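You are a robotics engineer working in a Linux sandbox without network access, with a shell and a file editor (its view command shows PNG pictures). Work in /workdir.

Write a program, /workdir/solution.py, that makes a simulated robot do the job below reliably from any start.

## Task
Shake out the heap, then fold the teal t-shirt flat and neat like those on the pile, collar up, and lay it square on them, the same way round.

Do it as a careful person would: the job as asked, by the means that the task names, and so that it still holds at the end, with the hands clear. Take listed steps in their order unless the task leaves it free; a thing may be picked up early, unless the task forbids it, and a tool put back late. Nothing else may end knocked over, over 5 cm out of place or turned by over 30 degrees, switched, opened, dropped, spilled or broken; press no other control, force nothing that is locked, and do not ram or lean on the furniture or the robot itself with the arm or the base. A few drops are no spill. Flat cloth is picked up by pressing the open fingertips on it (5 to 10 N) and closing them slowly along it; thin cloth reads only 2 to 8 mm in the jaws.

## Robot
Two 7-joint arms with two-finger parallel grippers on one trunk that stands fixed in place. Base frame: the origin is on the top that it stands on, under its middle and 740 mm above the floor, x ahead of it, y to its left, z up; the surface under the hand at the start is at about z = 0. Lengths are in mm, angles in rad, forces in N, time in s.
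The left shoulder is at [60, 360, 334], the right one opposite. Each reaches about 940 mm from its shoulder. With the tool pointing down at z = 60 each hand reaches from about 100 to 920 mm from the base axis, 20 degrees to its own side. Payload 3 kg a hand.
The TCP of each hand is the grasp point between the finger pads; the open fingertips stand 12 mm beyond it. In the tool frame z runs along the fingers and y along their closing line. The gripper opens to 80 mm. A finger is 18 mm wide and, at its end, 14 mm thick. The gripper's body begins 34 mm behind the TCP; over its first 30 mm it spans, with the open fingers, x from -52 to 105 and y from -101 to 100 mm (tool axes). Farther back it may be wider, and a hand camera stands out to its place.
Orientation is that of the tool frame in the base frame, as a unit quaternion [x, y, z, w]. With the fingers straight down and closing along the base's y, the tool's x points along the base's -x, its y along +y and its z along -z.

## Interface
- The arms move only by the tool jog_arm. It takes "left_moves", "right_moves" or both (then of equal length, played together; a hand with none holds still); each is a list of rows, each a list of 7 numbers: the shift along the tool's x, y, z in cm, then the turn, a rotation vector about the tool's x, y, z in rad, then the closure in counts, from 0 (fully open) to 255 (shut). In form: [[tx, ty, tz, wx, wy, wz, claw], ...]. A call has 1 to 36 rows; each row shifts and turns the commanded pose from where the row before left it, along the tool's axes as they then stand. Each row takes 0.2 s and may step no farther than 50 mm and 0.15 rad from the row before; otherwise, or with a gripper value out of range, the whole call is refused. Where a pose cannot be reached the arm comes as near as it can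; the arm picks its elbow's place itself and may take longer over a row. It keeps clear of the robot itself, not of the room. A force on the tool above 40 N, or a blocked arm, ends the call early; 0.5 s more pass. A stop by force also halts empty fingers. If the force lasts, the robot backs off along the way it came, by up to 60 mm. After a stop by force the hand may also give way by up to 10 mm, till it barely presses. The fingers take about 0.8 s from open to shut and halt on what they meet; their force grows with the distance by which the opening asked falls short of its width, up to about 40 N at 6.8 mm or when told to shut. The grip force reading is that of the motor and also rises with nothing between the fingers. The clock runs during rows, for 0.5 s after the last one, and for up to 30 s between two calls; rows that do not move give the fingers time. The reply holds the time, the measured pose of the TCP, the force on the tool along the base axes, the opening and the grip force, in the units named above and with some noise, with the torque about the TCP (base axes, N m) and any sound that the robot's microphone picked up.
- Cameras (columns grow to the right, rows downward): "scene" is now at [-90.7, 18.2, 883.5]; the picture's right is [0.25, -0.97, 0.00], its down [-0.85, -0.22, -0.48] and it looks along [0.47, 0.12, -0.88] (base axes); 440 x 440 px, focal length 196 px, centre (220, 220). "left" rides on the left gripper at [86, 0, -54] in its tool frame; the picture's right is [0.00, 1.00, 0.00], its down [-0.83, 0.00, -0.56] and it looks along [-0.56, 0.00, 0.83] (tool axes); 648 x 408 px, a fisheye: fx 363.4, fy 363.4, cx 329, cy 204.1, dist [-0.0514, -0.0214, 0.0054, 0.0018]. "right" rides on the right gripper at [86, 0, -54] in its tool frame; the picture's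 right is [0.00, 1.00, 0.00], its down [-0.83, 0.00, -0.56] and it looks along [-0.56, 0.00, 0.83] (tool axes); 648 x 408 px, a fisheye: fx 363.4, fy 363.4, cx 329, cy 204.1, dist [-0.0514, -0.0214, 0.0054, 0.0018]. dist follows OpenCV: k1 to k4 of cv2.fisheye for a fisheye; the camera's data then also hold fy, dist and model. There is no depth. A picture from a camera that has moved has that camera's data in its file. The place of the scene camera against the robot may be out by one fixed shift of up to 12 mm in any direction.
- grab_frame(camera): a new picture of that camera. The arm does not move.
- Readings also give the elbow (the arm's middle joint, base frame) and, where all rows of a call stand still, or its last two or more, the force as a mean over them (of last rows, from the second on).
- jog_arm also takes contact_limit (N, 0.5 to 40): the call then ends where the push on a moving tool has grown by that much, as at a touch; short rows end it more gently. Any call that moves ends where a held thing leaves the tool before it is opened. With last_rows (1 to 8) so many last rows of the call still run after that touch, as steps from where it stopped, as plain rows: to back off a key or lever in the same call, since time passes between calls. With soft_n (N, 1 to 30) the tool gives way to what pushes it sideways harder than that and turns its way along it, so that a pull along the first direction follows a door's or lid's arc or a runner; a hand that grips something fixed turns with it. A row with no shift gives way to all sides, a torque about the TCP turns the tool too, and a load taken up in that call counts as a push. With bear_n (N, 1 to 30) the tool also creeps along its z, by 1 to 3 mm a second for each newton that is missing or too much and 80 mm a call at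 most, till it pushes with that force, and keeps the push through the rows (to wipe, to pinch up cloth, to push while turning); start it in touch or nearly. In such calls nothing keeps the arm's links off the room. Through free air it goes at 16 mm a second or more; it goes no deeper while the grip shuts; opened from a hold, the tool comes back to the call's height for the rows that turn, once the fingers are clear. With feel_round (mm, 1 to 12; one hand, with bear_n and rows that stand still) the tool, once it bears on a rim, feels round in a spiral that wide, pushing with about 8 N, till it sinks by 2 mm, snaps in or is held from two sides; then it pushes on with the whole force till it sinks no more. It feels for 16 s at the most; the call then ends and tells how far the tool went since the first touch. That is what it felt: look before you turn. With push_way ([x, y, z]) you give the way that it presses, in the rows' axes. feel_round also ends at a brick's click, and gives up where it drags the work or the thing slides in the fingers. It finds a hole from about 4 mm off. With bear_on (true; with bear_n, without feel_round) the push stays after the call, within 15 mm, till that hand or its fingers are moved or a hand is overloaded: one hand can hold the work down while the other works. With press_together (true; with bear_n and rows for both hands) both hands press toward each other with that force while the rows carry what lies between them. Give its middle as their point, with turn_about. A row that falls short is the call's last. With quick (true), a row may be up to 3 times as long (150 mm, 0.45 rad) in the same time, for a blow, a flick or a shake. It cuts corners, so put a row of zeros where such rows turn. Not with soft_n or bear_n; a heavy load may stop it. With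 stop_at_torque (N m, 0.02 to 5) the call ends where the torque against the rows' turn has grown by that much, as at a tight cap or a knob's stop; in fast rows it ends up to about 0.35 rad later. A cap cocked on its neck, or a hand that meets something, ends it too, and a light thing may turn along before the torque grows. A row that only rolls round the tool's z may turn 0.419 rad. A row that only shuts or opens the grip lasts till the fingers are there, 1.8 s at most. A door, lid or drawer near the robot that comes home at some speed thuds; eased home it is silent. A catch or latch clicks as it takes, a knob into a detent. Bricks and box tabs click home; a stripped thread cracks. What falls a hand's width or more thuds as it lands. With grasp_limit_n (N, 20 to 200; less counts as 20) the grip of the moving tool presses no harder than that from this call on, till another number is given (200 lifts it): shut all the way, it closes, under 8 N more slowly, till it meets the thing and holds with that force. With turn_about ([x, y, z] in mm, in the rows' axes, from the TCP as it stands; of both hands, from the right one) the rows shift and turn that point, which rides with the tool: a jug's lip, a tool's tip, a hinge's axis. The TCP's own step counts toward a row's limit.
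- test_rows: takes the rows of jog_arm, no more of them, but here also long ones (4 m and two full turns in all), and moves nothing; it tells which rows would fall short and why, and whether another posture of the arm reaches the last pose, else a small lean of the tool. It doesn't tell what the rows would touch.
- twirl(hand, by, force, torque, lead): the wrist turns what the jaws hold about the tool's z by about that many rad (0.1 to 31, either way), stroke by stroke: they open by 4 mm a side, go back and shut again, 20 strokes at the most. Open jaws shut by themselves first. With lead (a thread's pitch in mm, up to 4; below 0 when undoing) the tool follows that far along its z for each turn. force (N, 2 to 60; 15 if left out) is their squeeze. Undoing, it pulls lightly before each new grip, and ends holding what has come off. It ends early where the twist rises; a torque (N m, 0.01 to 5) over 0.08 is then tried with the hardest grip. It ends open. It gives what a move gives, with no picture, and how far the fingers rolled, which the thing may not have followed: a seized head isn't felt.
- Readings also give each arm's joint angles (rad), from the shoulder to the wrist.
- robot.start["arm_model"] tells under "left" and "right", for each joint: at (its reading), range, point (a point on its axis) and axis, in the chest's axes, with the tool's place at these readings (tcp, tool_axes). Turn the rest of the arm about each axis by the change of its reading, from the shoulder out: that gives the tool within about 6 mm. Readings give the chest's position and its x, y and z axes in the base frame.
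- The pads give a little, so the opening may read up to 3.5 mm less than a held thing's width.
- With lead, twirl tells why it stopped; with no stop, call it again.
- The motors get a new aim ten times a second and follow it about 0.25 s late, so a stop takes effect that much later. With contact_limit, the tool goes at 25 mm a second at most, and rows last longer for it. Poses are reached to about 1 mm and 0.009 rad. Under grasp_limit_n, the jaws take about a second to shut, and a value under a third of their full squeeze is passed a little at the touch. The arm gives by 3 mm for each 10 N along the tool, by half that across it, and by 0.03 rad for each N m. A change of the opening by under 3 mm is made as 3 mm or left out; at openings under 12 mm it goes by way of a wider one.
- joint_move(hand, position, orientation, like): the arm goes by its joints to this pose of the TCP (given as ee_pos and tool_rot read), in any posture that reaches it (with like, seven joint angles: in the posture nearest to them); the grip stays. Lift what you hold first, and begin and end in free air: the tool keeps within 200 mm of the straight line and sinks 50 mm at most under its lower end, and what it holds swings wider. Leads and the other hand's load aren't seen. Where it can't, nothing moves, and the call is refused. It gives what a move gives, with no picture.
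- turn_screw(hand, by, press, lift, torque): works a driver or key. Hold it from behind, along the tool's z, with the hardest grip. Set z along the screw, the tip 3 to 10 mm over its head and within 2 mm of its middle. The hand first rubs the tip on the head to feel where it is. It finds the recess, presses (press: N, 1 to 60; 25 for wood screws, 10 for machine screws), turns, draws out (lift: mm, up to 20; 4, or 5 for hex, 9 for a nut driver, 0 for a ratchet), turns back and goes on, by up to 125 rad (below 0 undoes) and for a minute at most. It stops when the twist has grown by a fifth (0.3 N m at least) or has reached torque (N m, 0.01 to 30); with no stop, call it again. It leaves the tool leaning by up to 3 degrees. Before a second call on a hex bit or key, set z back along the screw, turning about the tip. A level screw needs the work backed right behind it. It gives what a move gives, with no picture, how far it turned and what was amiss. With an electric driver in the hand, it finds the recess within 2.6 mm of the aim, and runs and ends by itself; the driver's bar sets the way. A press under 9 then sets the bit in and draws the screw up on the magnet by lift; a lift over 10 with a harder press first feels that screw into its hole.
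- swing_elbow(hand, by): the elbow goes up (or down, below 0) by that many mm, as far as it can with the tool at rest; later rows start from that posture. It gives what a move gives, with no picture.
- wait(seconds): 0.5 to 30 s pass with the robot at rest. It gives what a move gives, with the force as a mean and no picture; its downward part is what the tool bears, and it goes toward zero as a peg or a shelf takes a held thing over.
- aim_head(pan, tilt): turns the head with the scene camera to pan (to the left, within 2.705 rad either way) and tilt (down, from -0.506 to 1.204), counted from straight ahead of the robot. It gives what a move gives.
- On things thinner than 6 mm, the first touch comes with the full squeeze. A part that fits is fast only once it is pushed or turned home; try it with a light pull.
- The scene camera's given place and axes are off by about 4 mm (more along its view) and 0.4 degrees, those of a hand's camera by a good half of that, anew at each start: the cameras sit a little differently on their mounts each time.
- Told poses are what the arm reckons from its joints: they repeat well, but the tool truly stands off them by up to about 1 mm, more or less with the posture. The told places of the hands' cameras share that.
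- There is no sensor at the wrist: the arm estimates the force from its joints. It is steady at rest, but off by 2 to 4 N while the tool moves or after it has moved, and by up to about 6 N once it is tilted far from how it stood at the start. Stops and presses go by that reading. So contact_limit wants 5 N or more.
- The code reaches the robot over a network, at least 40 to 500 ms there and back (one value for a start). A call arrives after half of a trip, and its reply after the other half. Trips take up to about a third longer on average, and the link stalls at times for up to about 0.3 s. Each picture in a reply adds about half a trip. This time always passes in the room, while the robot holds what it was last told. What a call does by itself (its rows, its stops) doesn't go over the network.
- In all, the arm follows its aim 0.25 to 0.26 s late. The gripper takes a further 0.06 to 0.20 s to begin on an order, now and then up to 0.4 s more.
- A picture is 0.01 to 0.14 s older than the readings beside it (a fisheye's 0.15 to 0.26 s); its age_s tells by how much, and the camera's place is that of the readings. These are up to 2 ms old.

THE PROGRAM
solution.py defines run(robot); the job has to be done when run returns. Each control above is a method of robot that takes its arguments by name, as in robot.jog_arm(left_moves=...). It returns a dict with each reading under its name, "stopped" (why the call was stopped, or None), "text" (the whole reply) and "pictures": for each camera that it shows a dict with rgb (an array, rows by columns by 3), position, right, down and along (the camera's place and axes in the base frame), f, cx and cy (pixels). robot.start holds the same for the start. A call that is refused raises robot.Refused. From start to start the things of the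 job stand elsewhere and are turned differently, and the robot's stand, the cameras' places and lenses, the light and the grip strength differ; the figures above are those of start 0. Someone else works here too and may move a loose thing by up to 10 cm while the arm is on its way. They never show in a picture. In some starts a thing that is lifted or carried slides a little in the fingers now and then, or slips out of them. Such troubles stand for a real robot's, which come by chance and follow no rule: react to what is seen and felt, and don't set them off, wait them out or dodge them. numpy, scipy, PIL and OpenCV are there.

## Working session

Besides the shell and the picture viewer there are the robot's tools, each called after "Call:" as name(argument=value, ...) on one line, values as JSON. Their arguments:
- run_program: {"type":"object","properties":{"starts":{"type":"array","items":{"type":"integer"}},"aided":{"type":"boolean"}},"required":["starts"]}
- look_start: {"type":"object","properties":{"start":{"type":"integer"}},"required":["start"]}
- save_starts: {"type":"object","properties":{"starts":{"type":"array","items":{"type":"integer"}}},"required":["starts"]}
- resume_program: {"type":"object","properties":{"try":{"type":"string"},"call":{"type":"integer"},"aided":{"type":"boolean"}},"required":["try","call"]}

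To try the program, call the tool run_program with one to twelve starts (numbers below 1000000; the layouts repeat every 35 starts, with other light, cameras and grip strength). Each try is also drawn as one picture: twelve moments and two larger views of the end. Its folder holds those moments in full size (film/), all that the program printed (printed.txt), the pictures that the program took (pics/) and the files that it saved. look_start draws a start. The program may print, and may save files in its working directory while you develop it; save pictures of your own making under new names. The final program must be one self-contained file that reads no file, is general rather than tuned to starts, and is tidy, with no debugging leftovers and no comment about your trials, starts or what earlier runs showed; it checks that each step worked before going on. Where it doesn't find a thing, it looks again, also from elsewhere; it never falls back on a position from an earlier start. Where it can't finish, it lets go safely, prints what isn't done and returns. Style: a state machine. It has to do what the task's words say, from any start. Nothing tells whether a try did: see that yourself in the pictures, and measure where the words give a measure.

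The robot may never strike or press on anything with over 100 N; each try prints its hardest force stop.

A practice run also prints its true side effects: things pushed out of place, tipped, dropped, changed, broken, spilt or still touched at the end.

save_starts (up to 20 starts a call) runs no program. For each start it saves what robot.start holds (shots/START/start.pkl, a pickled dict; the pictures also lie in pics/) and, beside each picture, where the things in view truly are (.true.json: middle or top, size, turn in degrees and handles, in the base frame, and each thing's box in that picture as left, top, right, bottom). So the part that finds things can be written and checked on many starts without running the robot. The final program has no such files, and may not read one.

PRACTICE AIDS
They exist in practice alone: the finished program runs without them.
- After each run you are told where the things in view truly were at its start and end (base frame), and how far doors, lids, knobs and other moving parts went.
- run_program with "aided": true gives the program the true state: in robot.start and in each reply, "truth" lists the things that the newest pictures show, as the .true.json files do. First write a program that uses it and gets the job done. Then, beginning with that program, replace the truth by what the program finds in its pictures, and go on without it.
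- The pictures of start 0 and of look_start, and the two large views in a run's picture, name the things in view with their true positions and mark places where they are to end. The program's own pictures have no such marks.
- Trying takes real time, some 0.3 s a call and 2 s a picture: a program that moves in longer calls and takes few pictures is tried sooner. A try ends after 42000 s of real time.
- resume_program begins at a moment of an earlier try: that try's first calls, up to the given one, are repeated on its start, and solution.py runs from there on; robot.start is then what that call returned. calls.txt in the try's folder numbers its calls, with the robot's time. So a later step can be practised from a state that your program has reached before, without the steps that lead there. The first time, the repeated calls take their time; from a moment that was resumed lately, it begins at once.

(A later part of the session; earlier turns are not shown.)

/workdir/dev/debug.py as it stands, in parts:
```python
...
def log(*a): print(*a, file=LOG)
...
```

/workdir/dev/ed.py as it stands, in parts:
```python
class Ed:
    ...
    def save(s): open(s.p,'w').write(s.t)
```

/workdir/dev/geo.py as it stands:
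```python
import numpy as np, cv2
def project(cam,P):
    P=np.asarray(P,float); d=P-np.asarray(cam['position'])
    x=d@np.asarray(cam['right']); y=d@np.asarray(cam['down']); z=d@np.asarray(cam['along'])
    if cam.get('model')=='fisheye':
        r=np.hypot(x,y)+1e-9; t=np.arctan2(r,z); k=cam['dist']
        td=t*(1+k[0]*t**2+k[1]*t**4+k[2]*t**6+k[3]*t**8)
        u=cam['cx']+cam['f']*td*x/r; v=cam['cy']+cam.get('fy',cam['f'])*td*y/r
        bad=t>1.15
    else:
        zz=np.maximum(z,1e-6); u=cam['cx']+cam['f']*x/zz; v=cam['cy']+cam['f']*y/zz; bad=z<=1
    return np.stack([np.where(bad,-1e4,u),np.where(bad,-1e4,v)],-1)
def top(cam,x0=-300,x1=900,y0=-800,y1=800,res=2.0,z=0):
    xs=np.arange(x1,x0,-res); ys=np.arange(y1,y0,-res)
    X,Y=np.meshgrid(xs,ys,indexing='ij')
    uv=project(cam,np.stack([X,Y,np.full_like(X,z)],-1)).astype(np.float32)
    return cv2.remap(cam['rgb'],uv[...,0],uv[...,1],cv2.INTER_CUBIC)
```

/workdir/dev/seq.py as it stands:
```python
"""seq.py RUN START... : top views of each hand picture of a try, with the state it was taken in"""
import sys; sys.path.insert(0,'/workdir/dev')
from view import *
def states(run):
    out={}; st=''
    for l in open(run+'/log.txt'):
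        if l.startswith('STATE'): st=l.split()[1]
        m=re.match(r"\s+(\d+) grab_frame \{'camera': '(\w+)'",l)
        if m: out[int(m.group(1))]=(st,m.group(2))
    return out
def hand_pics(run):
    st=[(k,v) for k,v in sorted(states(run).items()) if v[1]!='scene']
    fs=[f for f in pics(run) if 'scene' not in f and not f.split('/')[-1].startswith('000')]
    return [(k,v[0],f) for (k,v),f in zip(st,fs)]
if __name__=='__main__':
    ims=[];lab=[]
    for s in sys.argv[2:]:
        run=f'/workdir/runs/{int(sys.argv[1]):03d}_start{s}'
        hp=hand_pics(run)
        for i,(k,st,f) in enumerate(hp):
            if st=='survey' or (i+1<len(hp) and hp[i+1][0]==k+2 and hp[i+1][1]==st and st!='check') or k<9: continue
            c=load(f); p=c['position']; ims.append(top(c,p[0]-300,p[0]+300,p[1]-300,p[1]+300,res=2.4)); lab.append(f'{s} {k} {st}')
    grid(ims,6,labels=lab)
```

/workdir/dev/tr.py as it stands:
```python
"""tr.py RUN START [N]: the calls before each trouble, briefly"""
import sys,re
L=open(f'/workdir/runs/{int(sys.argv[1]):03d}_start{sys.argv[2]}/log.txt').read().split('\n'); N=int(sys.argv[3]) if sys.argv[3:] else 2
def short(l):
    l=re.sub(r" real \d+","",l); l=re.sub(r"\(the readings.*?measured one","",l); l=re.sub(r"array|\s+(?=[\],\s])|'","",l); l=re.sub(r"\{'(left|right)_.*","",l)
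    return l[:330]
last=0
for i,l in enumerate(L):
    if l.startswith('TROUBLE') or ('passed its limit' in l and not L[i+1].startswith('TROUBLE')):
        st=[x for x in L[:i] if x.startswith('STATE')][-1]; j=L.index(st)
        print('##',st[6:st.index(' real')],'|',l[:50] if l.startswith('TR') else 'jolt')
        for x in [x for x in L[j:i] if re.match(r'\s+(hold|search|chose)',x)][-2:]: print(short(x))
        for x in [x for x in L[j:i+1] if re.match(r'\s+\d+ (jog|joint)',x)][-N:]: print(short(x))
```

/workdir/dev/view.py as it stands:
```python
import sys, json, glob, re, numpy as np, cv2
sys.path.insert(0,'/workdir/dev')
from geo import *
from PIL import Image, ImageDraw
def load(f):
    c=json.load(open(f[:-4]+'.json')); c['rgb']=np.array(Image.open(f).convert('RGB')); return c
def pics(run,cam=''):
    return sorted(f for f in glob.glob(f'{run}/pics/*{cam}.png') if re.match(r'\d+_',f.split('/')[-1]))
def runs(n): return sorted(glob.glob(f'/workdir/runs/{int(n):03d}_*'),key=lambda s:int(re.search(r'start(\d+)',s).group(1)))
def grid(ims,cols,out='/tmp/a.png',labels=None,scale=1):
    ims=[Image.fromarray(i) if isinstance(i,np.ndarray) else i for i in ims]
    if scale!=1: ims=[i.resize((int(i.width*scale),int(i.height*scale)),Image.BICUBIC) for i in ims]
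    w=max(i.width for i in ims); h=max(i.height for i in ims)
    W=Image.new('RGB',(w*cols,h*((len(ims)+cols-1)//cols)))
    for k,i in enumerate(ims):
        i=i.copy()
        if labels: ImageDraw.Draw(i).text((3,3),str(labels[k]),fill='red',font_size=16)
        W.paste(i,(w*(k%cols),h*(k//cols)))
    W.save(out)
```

View /tmp/a.png

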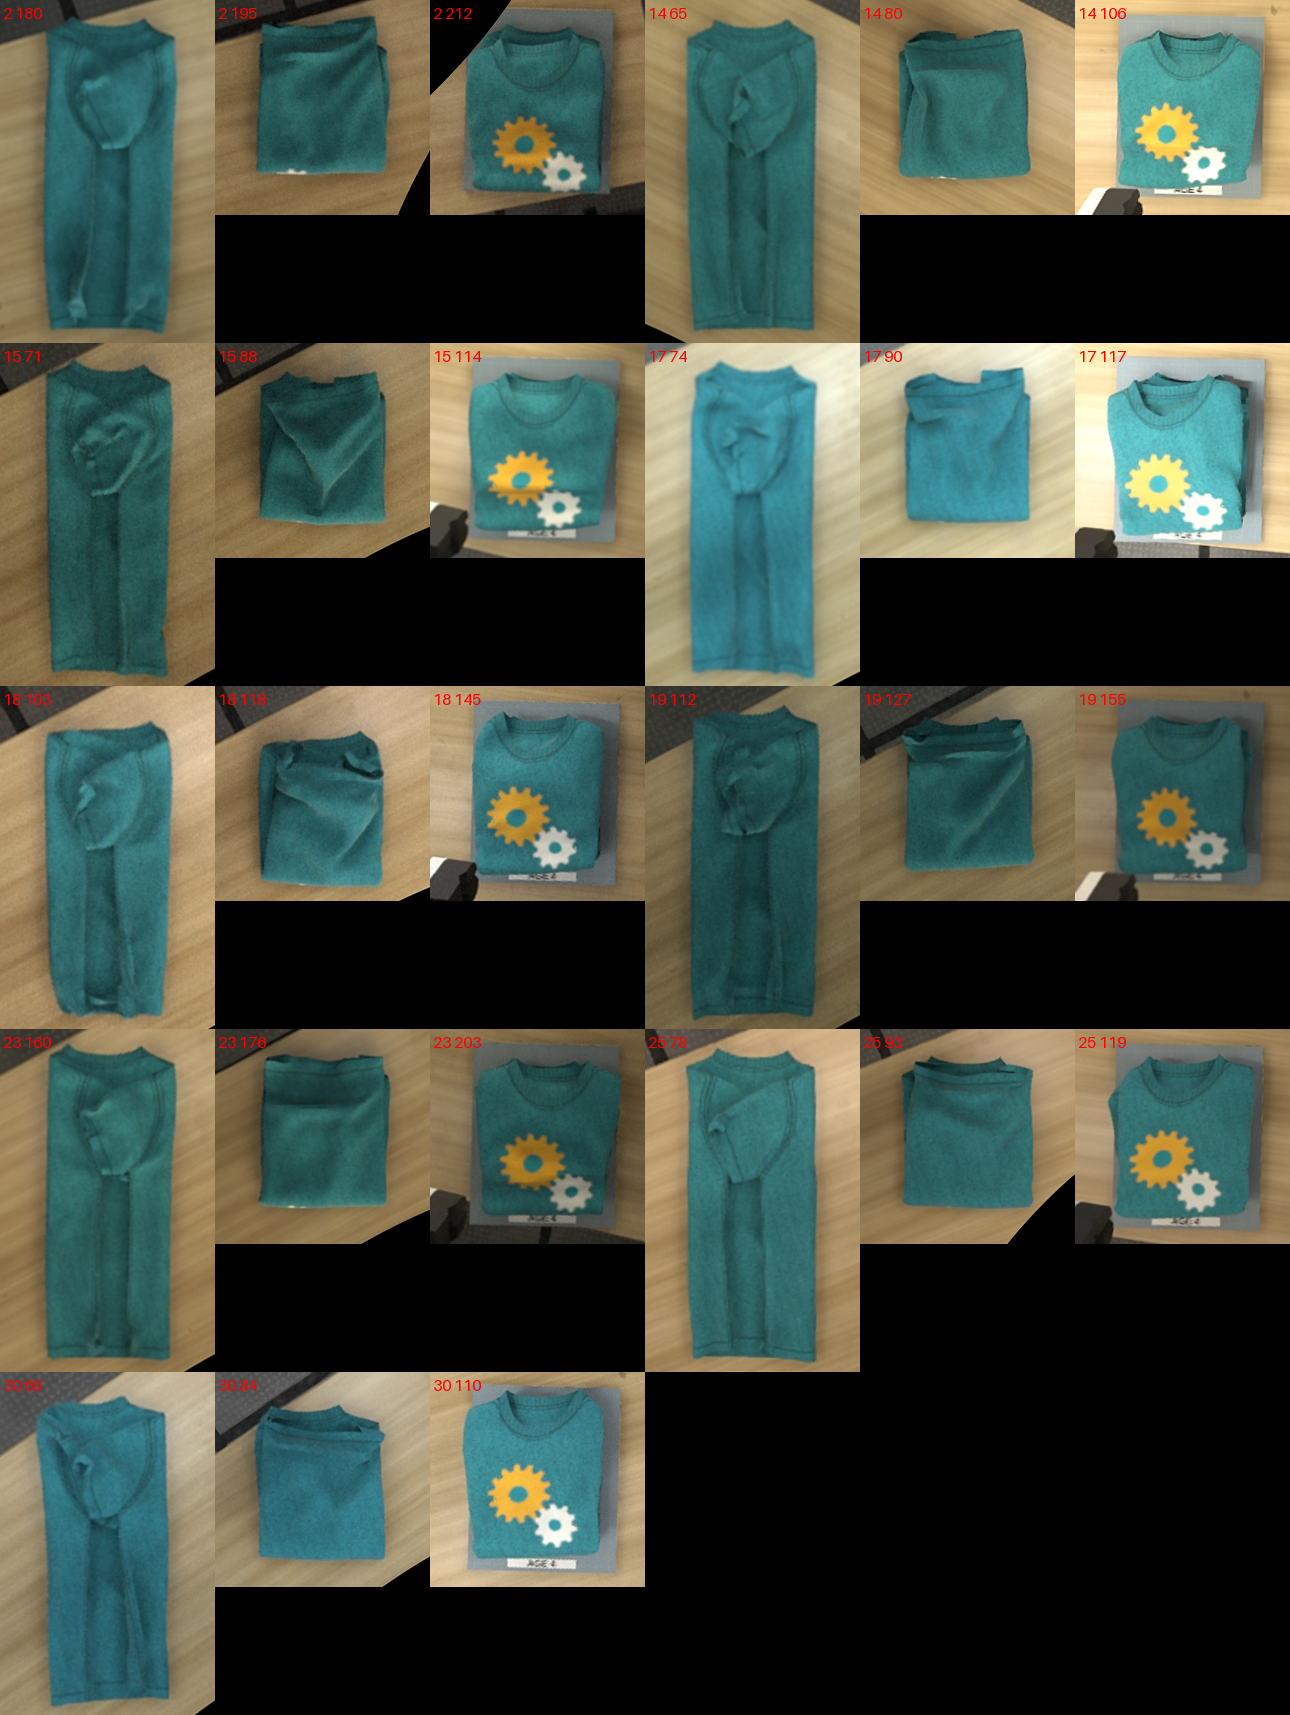

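```bash
cd /workdir && cat dev/places.py dev/lays.py; sed -n 1,92p dev/mock.py; python3 dev/lays.py 22 | cut -c1-200
```

```text
import sys,os; sys.path.insert(0,'/workdir/dev')
from mock import Mock,W,sym,HALF
from view import grid,cv2
from armdata import *
import geo
np.set_printoptions(precision=2,suppress=True)
out=sys.argv[1]; ims=[];lab=[]
for i in map(int,sys.argv[2:]):
    m=Mock(i); job=Job(m)
    try: job.survey()
    except Exception as e: print(i,repr(e)); continue
    F,S=job.places; f=F[:1]
    print(i,'pile',job.pile.round(2),'shift',job.shift_needed(),'place',f[0].round(2),'score %.0f fit %.0f hem %.0f fold %.0f'%(S[0],job.fit(f,FLAT_OUTLINE)[0],job.hem_slack(f)[0],job.folding_slack(f)[0]),flush=True)
    im=geo.top(m.start['pictures']['scene'],-200,900,-700,800,res=5).copy()
    px=lambda p:np.stack([(800-p[...,1])/5,(900-p[...,0])/5],-1).round().astype(np.int32)
    cv2.polylines(im,[px(W(f[0],sym(HALF)))],True,(255,0,0),1)
    cv2.polylines(im,[px(job.table.outline(job.room>0))],True,(0,0,255),1)
    ims.append(im); lab.append(f'{i} {S[0]:.0f}')
grid(ims,5,out=out,labels=lab)
"""lays.py RUN...: features of each chest-down lay and what the side folds then gave"""
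import sys; sys.path.insert(0,'/workdir/dev')
from halves import *
globals().update({k:v for k,v in G.items() if not k.startswith('__') and k not in ('run',)})
np.set_printoptions(precision=0,suppress=True,linewidth=200)
ims=[];lab=[]
for n in sys.argv[1:]:
  for run in runs(n):
    s=run.split('start')[1]; hp=hand_pics(run)
    if not glob.glob(run+'/job_*.pkl'): continue
    for i,(k,st,f) in enumerate(hp):
        if st!='assess' or (i+1<len(hp) and hp[i+1][1]=='assess' and hp[i+1][0]-k<7): continue
        try: j=job(run,k)
        except IndexError: continue
        if j['frame'] is None or not (j['counts']['turnovers'] if 'counts' in j else j.get('turnovers',1)): continue
        cams=[load(g) for kk,st2,g in hp[max(0,i-2):i+1] if st2=='assess' and k-kk<9]
        plan=Plan(cams,j['where'],430,5.0,2.0)
        pile=plan.inside(box(j['pile'],*np.add(PILE_SIZE,50)))
        bl=plan.blobs(plan.teal&~pile,2500)
        c=Cloth(plan,bl[0]); fr,mis=c.find_hem()
        if mis>8 or c.print_shows: continue
        fr=c.squared(fr,{1:OPEN_SIDE,-1:OPEN_SIDE}); col=c.collar(fr)[:,0]
        sh=c.end(fr,1,(130,90,-90,-130)); sl=[c.side(fr,g,np.arange(230,400,4)).max() for g in (1,-1)]
        nxt=[x[1][:7] for x in hp[i+1:i+4]]
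        pl=j['places'][0]; d=to_frame(pl[np.argmin(norm(pl[:,:2]-fr[:2]))],fr[:2])
        print(n,s,k,'mis %.1f'%mis,'col',col,'sh',sh,'sl',np.array(sl),'off',d,nxt)
        if min(sl)<212 or min(sh[0],sh[3])<375: ims.append(local(cams[-1],fr,200,460,260,5,1.4)); lab.append(f'{n} {s} {k}')
grid(ims,4,labels=lab)
"""Kinematic stand-in with synthetic pictures, to catch program errors before a real try."""
import sys, os, pickle, json, runpy, inspect, numpy as np, cv2
sys.path.insert(0,'/workdir/dev')
from kin import *
import geo
SG={'left':1,'right':1}
class Refused(Exception): pass
def W(F,pts):
    pts=np.array(pts,float); c,s=np.cos(F[2]),np.sin(F[2]); return F[:2]+pts@np.array([[c,s],[-s,c]])
def sym(h): return list(h)+[(a,-b) for a,b in h[::-1]]
HALF=[(0,156),(250,156),(250,195),(325,225),(385,150),(412,70),(432,50),(418,0)]
FOLDED=[(0,84),(405,96),(412,70),(432,50),(418,0)]
class Mock:
    Refused=Refused
    def __init__(s,i):
        s.start=pickle.load(open(f'/workdir/shots/{i}/start.pkl','rb'))
        T=json.load(open(f'/workdir/shots/{i}/pics/000_scene.true.json'))['things']
        P=[t for t in T if t['name'].startswith('folded')]
        s.pile=np.array([*P[0]['centre'][:2],np.radians(P[0]['yaw']-90)]) if P else np.array([312,175,0.0])
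        if os.path.exists(f'/workdir/ov/{i}.pkl'): s.start['pictures']['scene']=pickle.load(open(f'/workdir/ov/{i}.pkl','rb'))
        s.bg=geo.top(s.start['pictures']['scene'],-300,1100,-900,900,res=2)
        f=s.bg.astype(float); m=cv2.dilate(((f[...,1]-f[...,0])>0.12*(f[...,1]+f[...,0])).astype(np.uint8),np.ones((15,15),np.uint8))
        c=T[0]['centre']; q=s.px(np.array(c[:2])); wood=np.median(s.bg[q[1]+70:q[1]+90,q[0]-20:q[0]+20].reshape(-1,3),0)
        k=np.zeros_like(m); cv2.circle(k,tuple(map(int,q)),95,1,-1); s.bg[(m>0)&(k>0)]=wood
        cv2.fillPoly(s.bg,[s.px(W(s.pile,sym([(-160,150),(165,150)])))],tuple(map(int,wood)))
        tip=np.array(T[0]['own_corners'][2][:2]); F=np.r_[c[:2],np.arctan2(*(tip-c[:2])[::-1])]
        s.shirt=W(F,[(130,0),(70,70),(0,85),(-100,40),(-90,-50),(0,-85),(70,-60)])
        s.p={h:np.array(s.start[h+'_ee_pos']) for h in ('left','right')}
        s.r={h:Rot.from_quat(s.start[h+'_tool_rot']) for h in s.p}
        s.q={h:np.array(s.start[h+'_joint angles']) for h in s.p}
        s.w={h:80. for h in s.p}; s.t=0; s.sides=[]; s.onpile=False
    def px(s,p): return np.stack([(900-p[...,1])/2,(1100-p[...,0])/2],-1).round().astype(np.int32)
    def reply(s):
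        d=dict(s.start); d['time']=round(s.t,1); d['pictures']={}
        for h in s.p:
            d[h+'_ee_pos']=s.p[h].round(1).tolist(); d[h+'_tool_rot']=s.r[h].as_quat().tolist(); d[h+'_width']=round(s.w[h]); d[h+'_joint angles']=s.q[h].tolist(); d[h+'_force']=[0,0,7]
        return d
    def jog_arm(s,left_moves=None,right_moves=None,quick=False,**kw):
        if 'contact_limit' in kw:
            h='left' if left_moves else 'right'; s.p[h]=s.p[h]-(0,0,5); return dict(s.reply(),stopped=f'stopped in row 3 ({h} hand): the force on the tool changed')
        if left_moves and right_moves: assert len(left_moves)==len(right_moves)
        for h,m in (('left',left_moves),('right',right_moves)):
            if not m: continue
            assert 1<=len(m)<=36; n=len(m); json.dumps(m); bad=0
            for row in m:
                k=3 if quick else 1
                assert np.linalg.norm(row[:3])<=5*k+1e-6 and np.linalg.norm(row[3:6])<=0.15*k+1e-6 and 0<=row[6]<=255,row
                s.p[h]=s.p[h]+s.r[h].apply(np.array(row[:3])*10); s.r[h]=s.r[h]*Rot.from_rotvec(row[3:6]); s.w[h]=max(3.,80*(1-row[6]/255))
                s.q[h],e,a=ik(h,s.p[h],s.r[h],s.q[h],it=12)
                if e>8 or a>0.05: bad=(s.p[h].round(),round(e),round(a,2),s.q[h].round(2))
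            if bad: print('!!! SHORT',h,bad)
        pinching=any(m and m[-1][6]==255 and m[0][6]<255 for m in (left_moves,right_moves))
        for fr in inspect.stack():
            L=fr.frame.f_locals; fn=fr.function
            if fn=='shake' and 'frames' in L: s.shirt=W(L['frames'][0],[(55,0),(110,60),(300,70),(400,10),(300,-60),(110,-70)])
            if fn=='spread' and 'frames' in L: s.shirt=W(L['frames'][0],sym([(0,156),(250,156),(260,215),(330,230),(345,50)]))
            if fn=='turn_over' and 'best' in L: s.F=L['frames'][L['best']]; s.shirt=W(s.F,sym(HALF)); s.sides=[]
            if fn=='fold_side' and 'sign' in L and pinching and L['sign'] not in s.sides:
                s.sides.append(L['sign']); a,b=(FOLDED if k in s.sides else HALF for k in (1,-1)); s.shirt=W(s.F,list(a)+[(x,-y) for x,y in b[::-1]])
            if fn=='fold_half' and pinching: s.shirt=W(s.F,sym([(206,90)]+FOLDED[1:]))
            if fn=='slide_board' and 'poses' in L and np.linalg.norm(s.p[L['hand']]-L['poses'][3][:3])<3: s.pile[:2]=L['goal'][:2]
            if fn=='carry' and pinching: s.shirt=None
        s.t+=0.2*n+0.8
        return s.reply()
    def grab_frame(s,camera):
        s.t+=0.3
        c=dict(s.start['pictures'][camera])
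        if camera!='scene':
            R=s.r[camera]; c.update(position=s.p[camera]+R.apply([86,0,-54]),right=R.apply([0,1,0]),down=R.apply([-.83,0,-.558]),along=R.apply([-.558,0,.83]))
        im=s.bg.copy(); eye=np.array(c['position']); up=lambda p,z: eye[:2]+(p-eye[:2])*eye[2]/(eye[2]-z)
        if s.shirt is not None: cv2.fillPoly(im,[s.px(up(s.shirt,5))],(45,115,120))
        z=40 if s.shirt is not None else 62
        cv2.fillPoly(im,[s.px(up(W(s.pile,sym([(-111,45),(-92,91),(108,91)])),z))],(45,115,120))
        cv2.circle(im,tuple(map(int,s.px(up(W(s.pile,[(50,-12)])[0],z+11)))),20,(220,160,50),-1)
        H,Wd=c['rgb'].shape[:2]; u,v=np.meshgrid((np.arange(Wd)-c['cx'])/c['f'],(np.arange(H)-c['cy'])/c.get('fy',c['f']))
        if camera!='scene':
            td=np.hypot(u,v)+1e-9; t=td.copy(); k=c['dist']
            for _ in range(8): t=td/(1+k[0]*t**2+k[1]*t**4+k[2]*t**6+k[3]*t**8)
            u,v=u/td*np.tan(t),v/td*np.tan(t)
        d=u[...,None]*np.array(c['right'])+v[...,None]*np.array(c['down'])+np.array(c['along'])
        P=eye+d*(eye[2]/np.maximum(-d[...,2:],1e-3))
        c['rgb']=cv2.remap(im,((900-P[...,1])/2).astype(np.float32),((1100-P[...,0])/2).astype(np.float32),cv2.INTER_LINEAR)
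        return dict(stopped=None,pictures={camera:c})
    def aim_head(s,pan,tilt): s.t+=1; return s.reply()
    def joint_move(s,hand,position,orientation,like):
        s.p[hand]=np.array(position); s.r[hand]=Rot.from_quat(orientation); s.q[hand]=ik(hand,s.p[hand],s.r[hand],np.array(like)*SG[hand])[0]; s.t+=3; return s.reply()
    def swing_elbow(s,hand,by): return s.reply()
    def wait(s,seconds): s.t+=seconds; return s.reply()
if __name__=='__main__':
    for i in sys.argv[1:]:
        os.makedirs(f'/tmp/mock{i}',exist_ok=True); os.chdir(f'/tmp/mock{i}'); os.environ['START']=i; print(i,end=': ')
        runpy.run_path('/workdir/solution.py')['run'](Mock(int(i)%35))
22 2 117 mis 3.4 col [435. 431.] sh [396. 413. 409. 394.] sl [237. 245.] off [164. 194.] ['assess', 'assess', 'assess']
22 2 144 mis 3.4 col [430. 429.] sh [396. 413. 405. 391.] sl [243. 240.] off [1. 0.] ['assess', 'assess', 'check_s']
22 2 158 mis 3.4 col [425. 426.] sh [393. 413. 403. 389.] sl [225. 244.] off [ 2. -2.] ['check_s', 'check_s', 'check_s']
22 14 45 mis 3.9 col [432. 434.] sh [392. 410. 408. 390.] sl [229. 225.] off [-3. -6.] ['check_s', 'check_s', 'check_p']
22 15 48 mis 3.0 col [439. 429.] sh [399. 417. 408. 388.] sl [230. 235.] off [-0. -1.] ['check_s', 'check_s', 'check_s']
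22 16 50 mis 2.6 col [430. 430.] sh [397. 416. 404. 392.] sl [197. 223.] off [1. 2.] ['assess', 'assess', 'assess']
22 16 59 mis 3.2 col [427. 424.] sh [392. 408. 400. 386.] sl [186. 244.] off [ 2. -1.] ['assess', 'assess', 'assess']
22 16 86 mis 3.3 col [437. 432.] sh [392. 414. 407. 394.] sl [210. 205.] off [-0. -1.] ['assess', 'assess', 'assess']
22 16 95 mis 3.4 col [432. 429.] sh [392. 412. 407. 393.] sl [226. 207.] off [ 0. -0.] ['assess', 'assess', 'assess']
22 16 104 mis 3.5 col [432. 429.] sh [397. 412. 406. 392.] sl [239. 204.] off [-2. -1.] ['assess', 'assess', 'assess']
22 16 113 mis 4.0 col [431. 430.] sh [396. 411. 406. 394.] sl [240. 205.] off [-4. -2.] ['assess', 'assess']
22 17 51 mis 3.9 col [438. 434.] sh [395. 414. 409. 393.] sl [232. 243.] off [1. 1.] ['check_s', 'check_s', 'check_s']
22 18 83 mis 3.6 col [402. 410.] sh [381. 394. 389. 370.] sl [231. 241.] off [-0.  0.] ['check_s', 'check_s', 'check_p']
22 19 47 mis 7.2 col [437. 434.] sh [394. 414. 411. 396.] sl [228. 242.] off [2. 1.] ['assess', 'assess', 'assess']
22 19 72 mis 4.8 col [437. 435.] sh [399. 414. 414. 396.] sl [196. 244.] off [-1.  0.] ['assess', 'assess', 'check_s']
22 19 81 mis 3.4 col [431. 427.] sh [399. 413. 405. 390.] sl [205. 246.] off [2. 2.] ['assess', 'check_s', 'check_s']
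22 19 90 mis 3.6 col [426. 427.] sh [394. 411. 404. 388.] sl [211. 242.] off [10.  9.] ['check_s', 'check_s', 'check_s']
22 23 113 mis 4.2 col [428. 429.] sh [390. 408. 408. 387.] sl [247. 229.] off [135. 217.] ['assess', 'assess', 'assess']
22 23 138 mis 4.0 col [432. 430.] sh [395. 412. 411. 393.] sl [246. 249.] off [-1.  1.] ['check_s', 'check_s', 'check_s']
22 25 46 mis 3.3 col [438. 431.] sh [394. 417. 408. 393.] sl [199. 242.] off [-0.  0.] ['assess', 'check_s', 'check_s']
22 25 56 mis 3.9 col [430. 425.] sh [394. 410. 401. 386.] sl [241. 244.] off [-3. -2.] ['check_s', 'check_s', 'check_p']
22 27 55 mis 3.1 col [441. 433.] sh [399. 417. 408. 396.] sl [192. 242.] off [ 0. -0.] ['assess', 'assess', 'assess']
22 27 66 mis 3.2 col [435. 427.] sh [397. 413. 404. 392.] sl [195. 248.] off [0. 1.] ['assess', 'assess', 'assess']
22 27 77 mis 3.4 col [436. 429.] sh [397. 413. 404. 392.] sl [191. 251.] off [ 4. -1.] ['assess', 'assess', 'assess']
22 27 86 mis 2.9 col [436. 428.] sh [397. 413. 403. 390.] sl [186. 248.] off [4. 9.] ['assess', 'assess', 'assess']
22 27 113 mis 2.7 col [442. 431.] sh [399. 417. 410. 395.] sl [190. 247.] off [-0.  1.] ['assess', 'assess', 'assess']
22 27 122 mis 3.0 col [436. 426.] sh [399. 414. 405. 388.] sl [198. 248.] off [2. 6.] ['assess', 'assess']
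22 27 131 mis 3.0 col [434. 427.] sh [399. 415. 405. 388.] sl [203. 248.] off [16. 10.] ['assess']
22 29 49 mis 4.1 col [428. 434.] sh [368. 403. 406. 398.] sl [229. 231.] off [-4.  2.] ['assess', 'assess', 'assess']
22 29 74 mis 3.0 col [435. 422.] sh [376. 406. 400. 385.] sl [181. 186.] off [6. 2.] ['assess', 'assess', 'assess']
22 29 83 mis 3.1 col [403. 411.] sh [334. 363. 393. 378.] sl [174. 185.] off [15.  5.] ['assess', 'assess', 'assess']
22 29 108 mis 3.1 col [432. 428.] sh [356. 394. 403. 386.] sl [176. 195.] off [7. 3.] ['pick_up', 'pick_up', 'take_fa']
22 30 48 mis 3.2 col [429. 427.] sh [389. 412. 401. 391.] sl [236. 226.] off [2. 3.] ['check_s', 'check_s', 'check_p']
```

```bash
cd /workdir && sed -i "s/'shift',job.shift_needed(),/'aside',job.aside,/" dev/places.py && (python3 dev/places.py /tmp/p1.png 14 15 16 17 18 & python3 dev/places.py /tmp/p2.png 19 23 25 29 30; wait) && python3 -c "
from PIL import Image
a,b=Image.open('/tmp/p1.png'),Image.open('/tmp/p2.png'); w=Image.new('RGB',(a.width,a.height*2)); w.paste(a,(0,0)); w.paste(b,(0,a.height)); w.save('/tmp/a.png')"
```

```text
19 pile [472.65 509.72   0.06] aside None place [223.89 -48.75   0.33] score 18 fit -1 hem 30 fold 20
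14 pile [525.93 480.49   0.  ] aside None place [285.74 -98.84   0.35] score 28 fit -3 hem 39 fold 32
15 pile [426.85 483.15   0.2 ] aside None place [232.    46.38  -0.37] score 20 fit -2 hem 34 fold 23
23 pile [473.15 466.41   0.24] aside None place [238.41  58.07  -0.39] score 31 fit -2 hem 36 fold 34
16 pile [499.44 432.92  -0.07] aside None place [275.29 -93.59   0.43] score 28 fit -2 hem 39 fold 32
25 pile [503.41 521.11   0.12] aside None place [242.23  57.92  -0.36] score 31 fit -2 hem 36 fold 34
17 pile [545.67 507.62   0.07] aside None place [234.48  52.49  -0.33] score 30 fit -2 hem 36 fold 33
29 pile [416.34 493.67  -0.08] aside None place [216.75 -52.64   0.32] score 19 fit -1 hem 24 fold 21
30 pile [393.76 525.58  -0.33] aside None place [240.06  98.7   -0.55] score 13 fit -3 hem 25 fold 16
18 pile [433.46 347.83   0.1 ] aside None place [256.51  16.55  -0.47] score 19 fit -3 hem 26 fold 23
```

View /tmp/a.png

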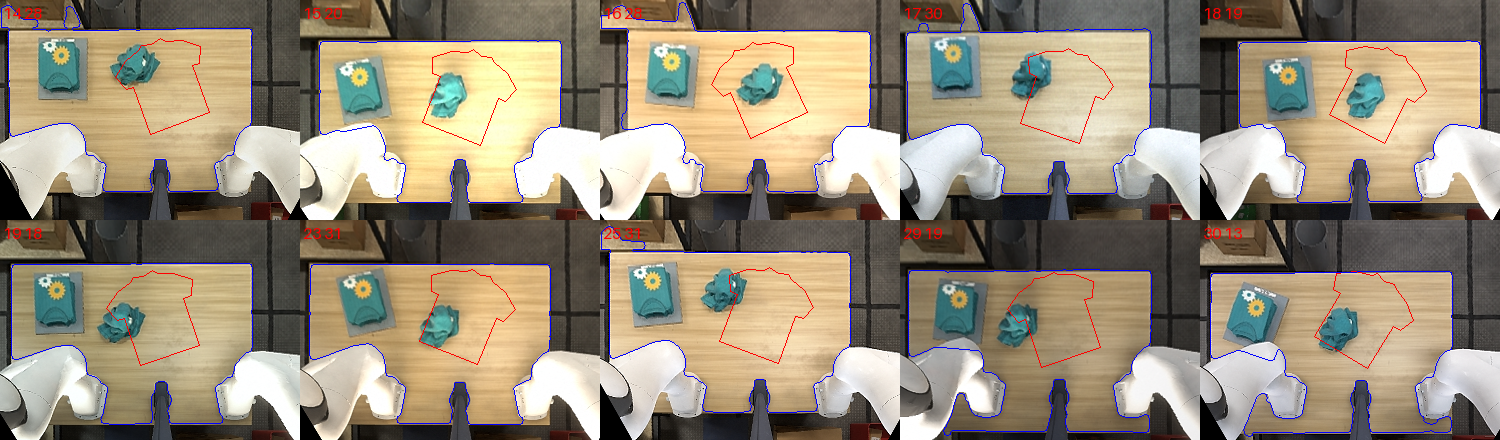

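```bash
cd /workdir && python3 - <<'E'
import re,glob,pickle,numpy as np
np.set_printoptions(precision=2,suppress=True,linewidth=200)
for s in (2,14,15,16,17,18,19,23,25,27,29,30):
    L=open(f'runs/022_start{s}/log.txt').read().split('\n'); out=[]
    for i,l in enumerate(L):
        if l.startswith('   chose'):
            c=np.array(re.findall(r'\[([^]]*)\]',l)[0].split(),float); sc=l[l.index(']')+1:].split()[0]
            k=next((j for j in range(i,len(L)) if L[j].startswith('STATE assess')),None)
            if k is None: continue
            p=next(x for x in L[k:] if x.startswith('   pile [')); F=np.array(re.findall(r'\[([^]]*)\]',p)[1].split(),float)
            R=np.array([[np.cos(c[2]),np.sin(c[2])],[-np.sin(c[2]),np.cos(c[2])]])
            out.append(f'{c} {sc} off {(R@(F[:2]-c[:2])).round()} {(F[2]-c[2]+np.pi)%(2*np.pi)-np.pi:.2f}')
    J=pickle.load(open(sorted(glob.glob(f'runs/022_start{s}/job_*.pkl'))[2],'rb'))
    print(s,'best',J['places'][0][0],J['places'][1][0].round(1),len(J['places'][1]),*out[:2],sep=' | ')
E
```

```text
Traceback (most recent call last):
  File "<stdin>", line 10, in <module>
IndexError: list index out of range
```

```bash
cd /workdir && cat > dev/chosen.py <<'E'
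import re,glob,pickle,numpy as np,sys
sys.path.insert(0,'/workdir/dev')
from view import runs
np.set_printoptions(precision=2,suppress=True,linewidth=200)
for run in runs(sys.argv[1]):
    L=open(run+'/log.txt').read().split('\n'); out=[]; st=''
    for i,l in enumerate(L):
        if l.startswith('STATE'): st=l.split()[1]
        if l.startswith('   chose') and st=='turn_over':
          try:
            c=np.array(re.findall(r'\[([^]]*)\]',l)[0].split(),float); sc=l[l.index(']')+1:].split()[0]
            k=next(j for j in range(i,len(L)) if L[j].startswith('STATE assess'))
            p=next(x for x in L[k:] if x.startswith('   pile [')); F=np.array(re.findall(r'\[([^]]*)\]',p)[1].split(),float)
            R=np.array([[np.cos(c[2]),np.sin(c[2])],[-np.sin(c[2]),np.cos(c[2])]])
            out.append(f'{c} {sc} off {(R@(F[:2]-c[:2])).round()} {(F[2]-c[2]+np.pi)%(2*np.pi)-np.pi:.2f}')
          except Exception: pass
    J=pickle.load(open(sorted(glob.glob(run+'/job_*.pkl'))[2],'rb'))
    print(run.split('start')[1],J['places'][0][0],J['places'][1][0].round(1),len(J['places'][1]),*out[:2],sep=' | ')
E
python3 dev/chosen.py 22
```

```text
2 | [176.29  70.68  -0.93] | -62.8 | 6 | [291.56 201.91  -1.12] -11.4 off [-7. -6.] -0.01 | [294.64 202.01  -1.1 ] -12.3 off [8. 5.] -0.02
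14 | [283.09 -99.03   0.35] | 28.5 | 449 | [ 294.33 -123.36    0.44] 28.1 off [-17.  -4.] 0.02
15 | [261.4   60.74  -0.45] | 22.3 | 372 | [277.86  65.99  -0.51] 21.4 off [-15.   3.] 0.04
16 | [273.63 -93.44   0.4 ] | 28.4 | 349 | [ 301.53 -107.5     0.49] 27.6 off [-16.   6.] -0.01 | [ 301.53 -107.5     0.49] 27.6 off [-18.   2.] 0.05
17 | [242.67  59.78  -0.36] | 31.2 | 323 | [288.16  78.08  -0.48] 30.0 off [-13.   3.] -0.01
18 | [259.99  -4.82  -0.29] | 13.6 | 411 | [253.43  24.04  -0.51] 13.4 off [12.  5.] 0.04
19 | [224.37 -47.55   0.33] | 18.4 | 487 | [232.49  55.04  -0.58] 16.3 off [19. -7.] 0.08 | [257.61  34.86  -0.55] 16.3 off [-13.  -0.] 0.05
23 | [250.71  54.08  -0.45] | 30.5 | 211 | [273.13  50.44  -0.48] 28.7 off [ -4. -14.] 0.00 | [273.13  50.44  -0.48] 28.7 off [-14.  -0.] -0.01
25 | [240.    60.    -0.39] | 31.3 | 368 | [296.16  85.73  -0.46] 30.1 off [-16.   3.] 0.04
27 | [212.83  98.29  -0.82] | -45.0 | 103 | [323.08 263.15  -0.96] 5.1 off [4. 6.] 0.03 | [323.08 263.15  -0.96] 5.1 off [-2.  3.] 0.04
29 | [217.06  45.25  -0.37] | 6.9 | 425 | [240.78  72.04  -0.42] 1.9 off [ 31. -14.] -0.15 | [232.98  25.83  -0.47] 2.2 off [19. 19.] -0.08
30 | [236.44  96.93  -0.54] | 12.7 | 263 | [250.46  88.67  -0.55] 11.3 off [-8. 10.] 0.00
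```

```bash
cd /workdir && python3 dev/tr.py 22 2 2; python3 dev/tr.py 22 18 4; python3 dev/tr.py 22 23 3; grep STATE runs/022_start23/log.txt | awk '{printf "%s:%s ", $2,$4}'; echo; grep STATE runs/022_start15/log.txt | awk '{printf "%s:%s ", $2,$4}'; echo; for s in 16 27; do grep -B12 "STATE draw" runs/022_start$s/log.txt | grep -o "own_corners.*" | cut -c55-110; done; grep "force on the tool" runs/022_start14/log.txt | grep -o "('[lr]', \[[^]]*\]" | awk '{printf "%s ", $4}'; python3 dev/seq.py 22 23
```

```text
## spread call 29 t 119.0 | TROUBLE the arms cannot reach
 search [509.78 -70.88 2.59] -31.5 cpu 0.9
 hold [-15.58] {left: ([472.29, 98.52, 323., -0.14, 0., 0.]), right: ([ 416.98, -276.46, 323., -0.35, 0.2, 0.])}
## fold_side call 144 t 447.7 | TROUBLE the left hand has no cloth
 hold [38.83] {left: ([435.97, 244.01, 16., -1.12, 0., 0.]), right: ([641.28, -1.53, 16., 2.02, 0., 0.])}
 148 jog 36 t 460.3 stopped in row 18 (right hand): the force on the tool changed by as much as was asked; the commanded pose now lies on the rows line, as far along as the tool got (r, [642, -2, 15], 36.3, [0, 0, 2], q, [0.3, 0.9, 0.3, 1.6, -0.4, 0.7, -1.2]) 
 149 jog 8 t 468.8 (l, [436, 244, 20], 0.0, [1, -1, 2], q, [0.1, 0.4, 0.1, 2.7, -0.5, 0.1, -0.5]) (r, [642, -2, 15], 4.0, [0, 0, 4], q, [0.3, 0.9, 0.3, 1.6, -0.4, 0.7, -1.2]) 
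## spread call 21 t 69.3 | TROUBLE stopped in row 19 (right hand): the held t
 search [ 501.52 -173.82 1.81] 20.3 cpu 0.9
 hold [37.78] {left: ([578.96, 12.62, 323., -0.53, 0., 0.]), right: ([ 354.56, -291.41, 323., 2.57, 0., 0.])}
 22 jog 19 t 74.8 stopped in row 19 (right hand): the held thing left the tool; the commanded pose is now the measured one (l, [712, -149, 379], 2.5, [1, 1, 2], q, [0.4, 0.6, 0.4, 1.3, -0.4, 0.7, -0.3]) (r, [302, -249, 380], 0.0, [0, 1, 0], q, [0.1, -1.0, 0.3, 2.7, 0.2, 1.4, -1.7]) 
survey:0 pick_up:5 shake:11 take_far_tip:15 spread:21 assess:30 regrip:34 pick_up:34 shake:40 take_far_tip:44 spread:50 assess:62 regrip:66 spread:71 assess:83 turn_over:86 assess:95 turn_over:100 assess:109 turn_over:113 assess:122 turn_over:125 assess:134 fold_side:138 check_sides:146 fold_side:150 check_sides:158 fold_half:160 check_packet:171 bring_pile:176 check_packet:181 bring_pile:186 carry:186 check_pile:198 
survey:0 pick_up:5 shake:11 take_far_tip:15 spread:21 assess:29 turn_over:33 assess:42 fold_side:48 check_sides:56 fold_side:61 check_sides:69 fold_half:71 check_packet:82 bring_pile:88 check_packet:93 bring_pile:97 carry:97 check_pile:109 take_off:118 shake:124 take_far_tip:128 spread:134 assess:146 
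.0], [537.0, 190.0, 31.0], [702.0, -146.0, 3.0]], 'neck'
.0], [493.0, 240.0, 14.0], [686.0, -78.0, 14.0]], 'neck'
.0], [495.0, 236.0, 17.0], [694.0, -107.0, 20.0]], 'neck
.0], [504.0, 229.0, 15.0], [704.0, -134.0, 22.0]], 'neck
0], [673.0, 61.0, 23.0], [344.0, -152.0, 4.0]], 'neck': 
0], [673.0, 61.0, 23.0], [344.0, -152.0, 4.0]], 'neck': 
0], [690.0, 102.0, 20.0], [375.0, -148.0, 7.0]], 'neck':
0], [690.0, 102.0, 20.0], [375.0, -148.0, 7.0]], 'neck':
0], [705.0, 134.0, 20.0], [417.0, -143.0, 8.0]], 'neck':
0], [705.0, 134.0, 20.0], [417.0, -143.0, 8.0]], 'neck':
0], [664.0, 77.0, 22.0], [337.0, -149.0, 5.0]], 'neck': 
0], [664.0, 77.0, 22.0], [337.0, -149.0, 5.0]], 'neck': 
0], [695.0, 110.0, 21.0], [371.0, -141.0, 9.0]], 'neck':
19] 18] 15] 17] 15] 15] 15] 15] 15] 16] 15] 17] 17] 17] 22] 24] 21] 
```

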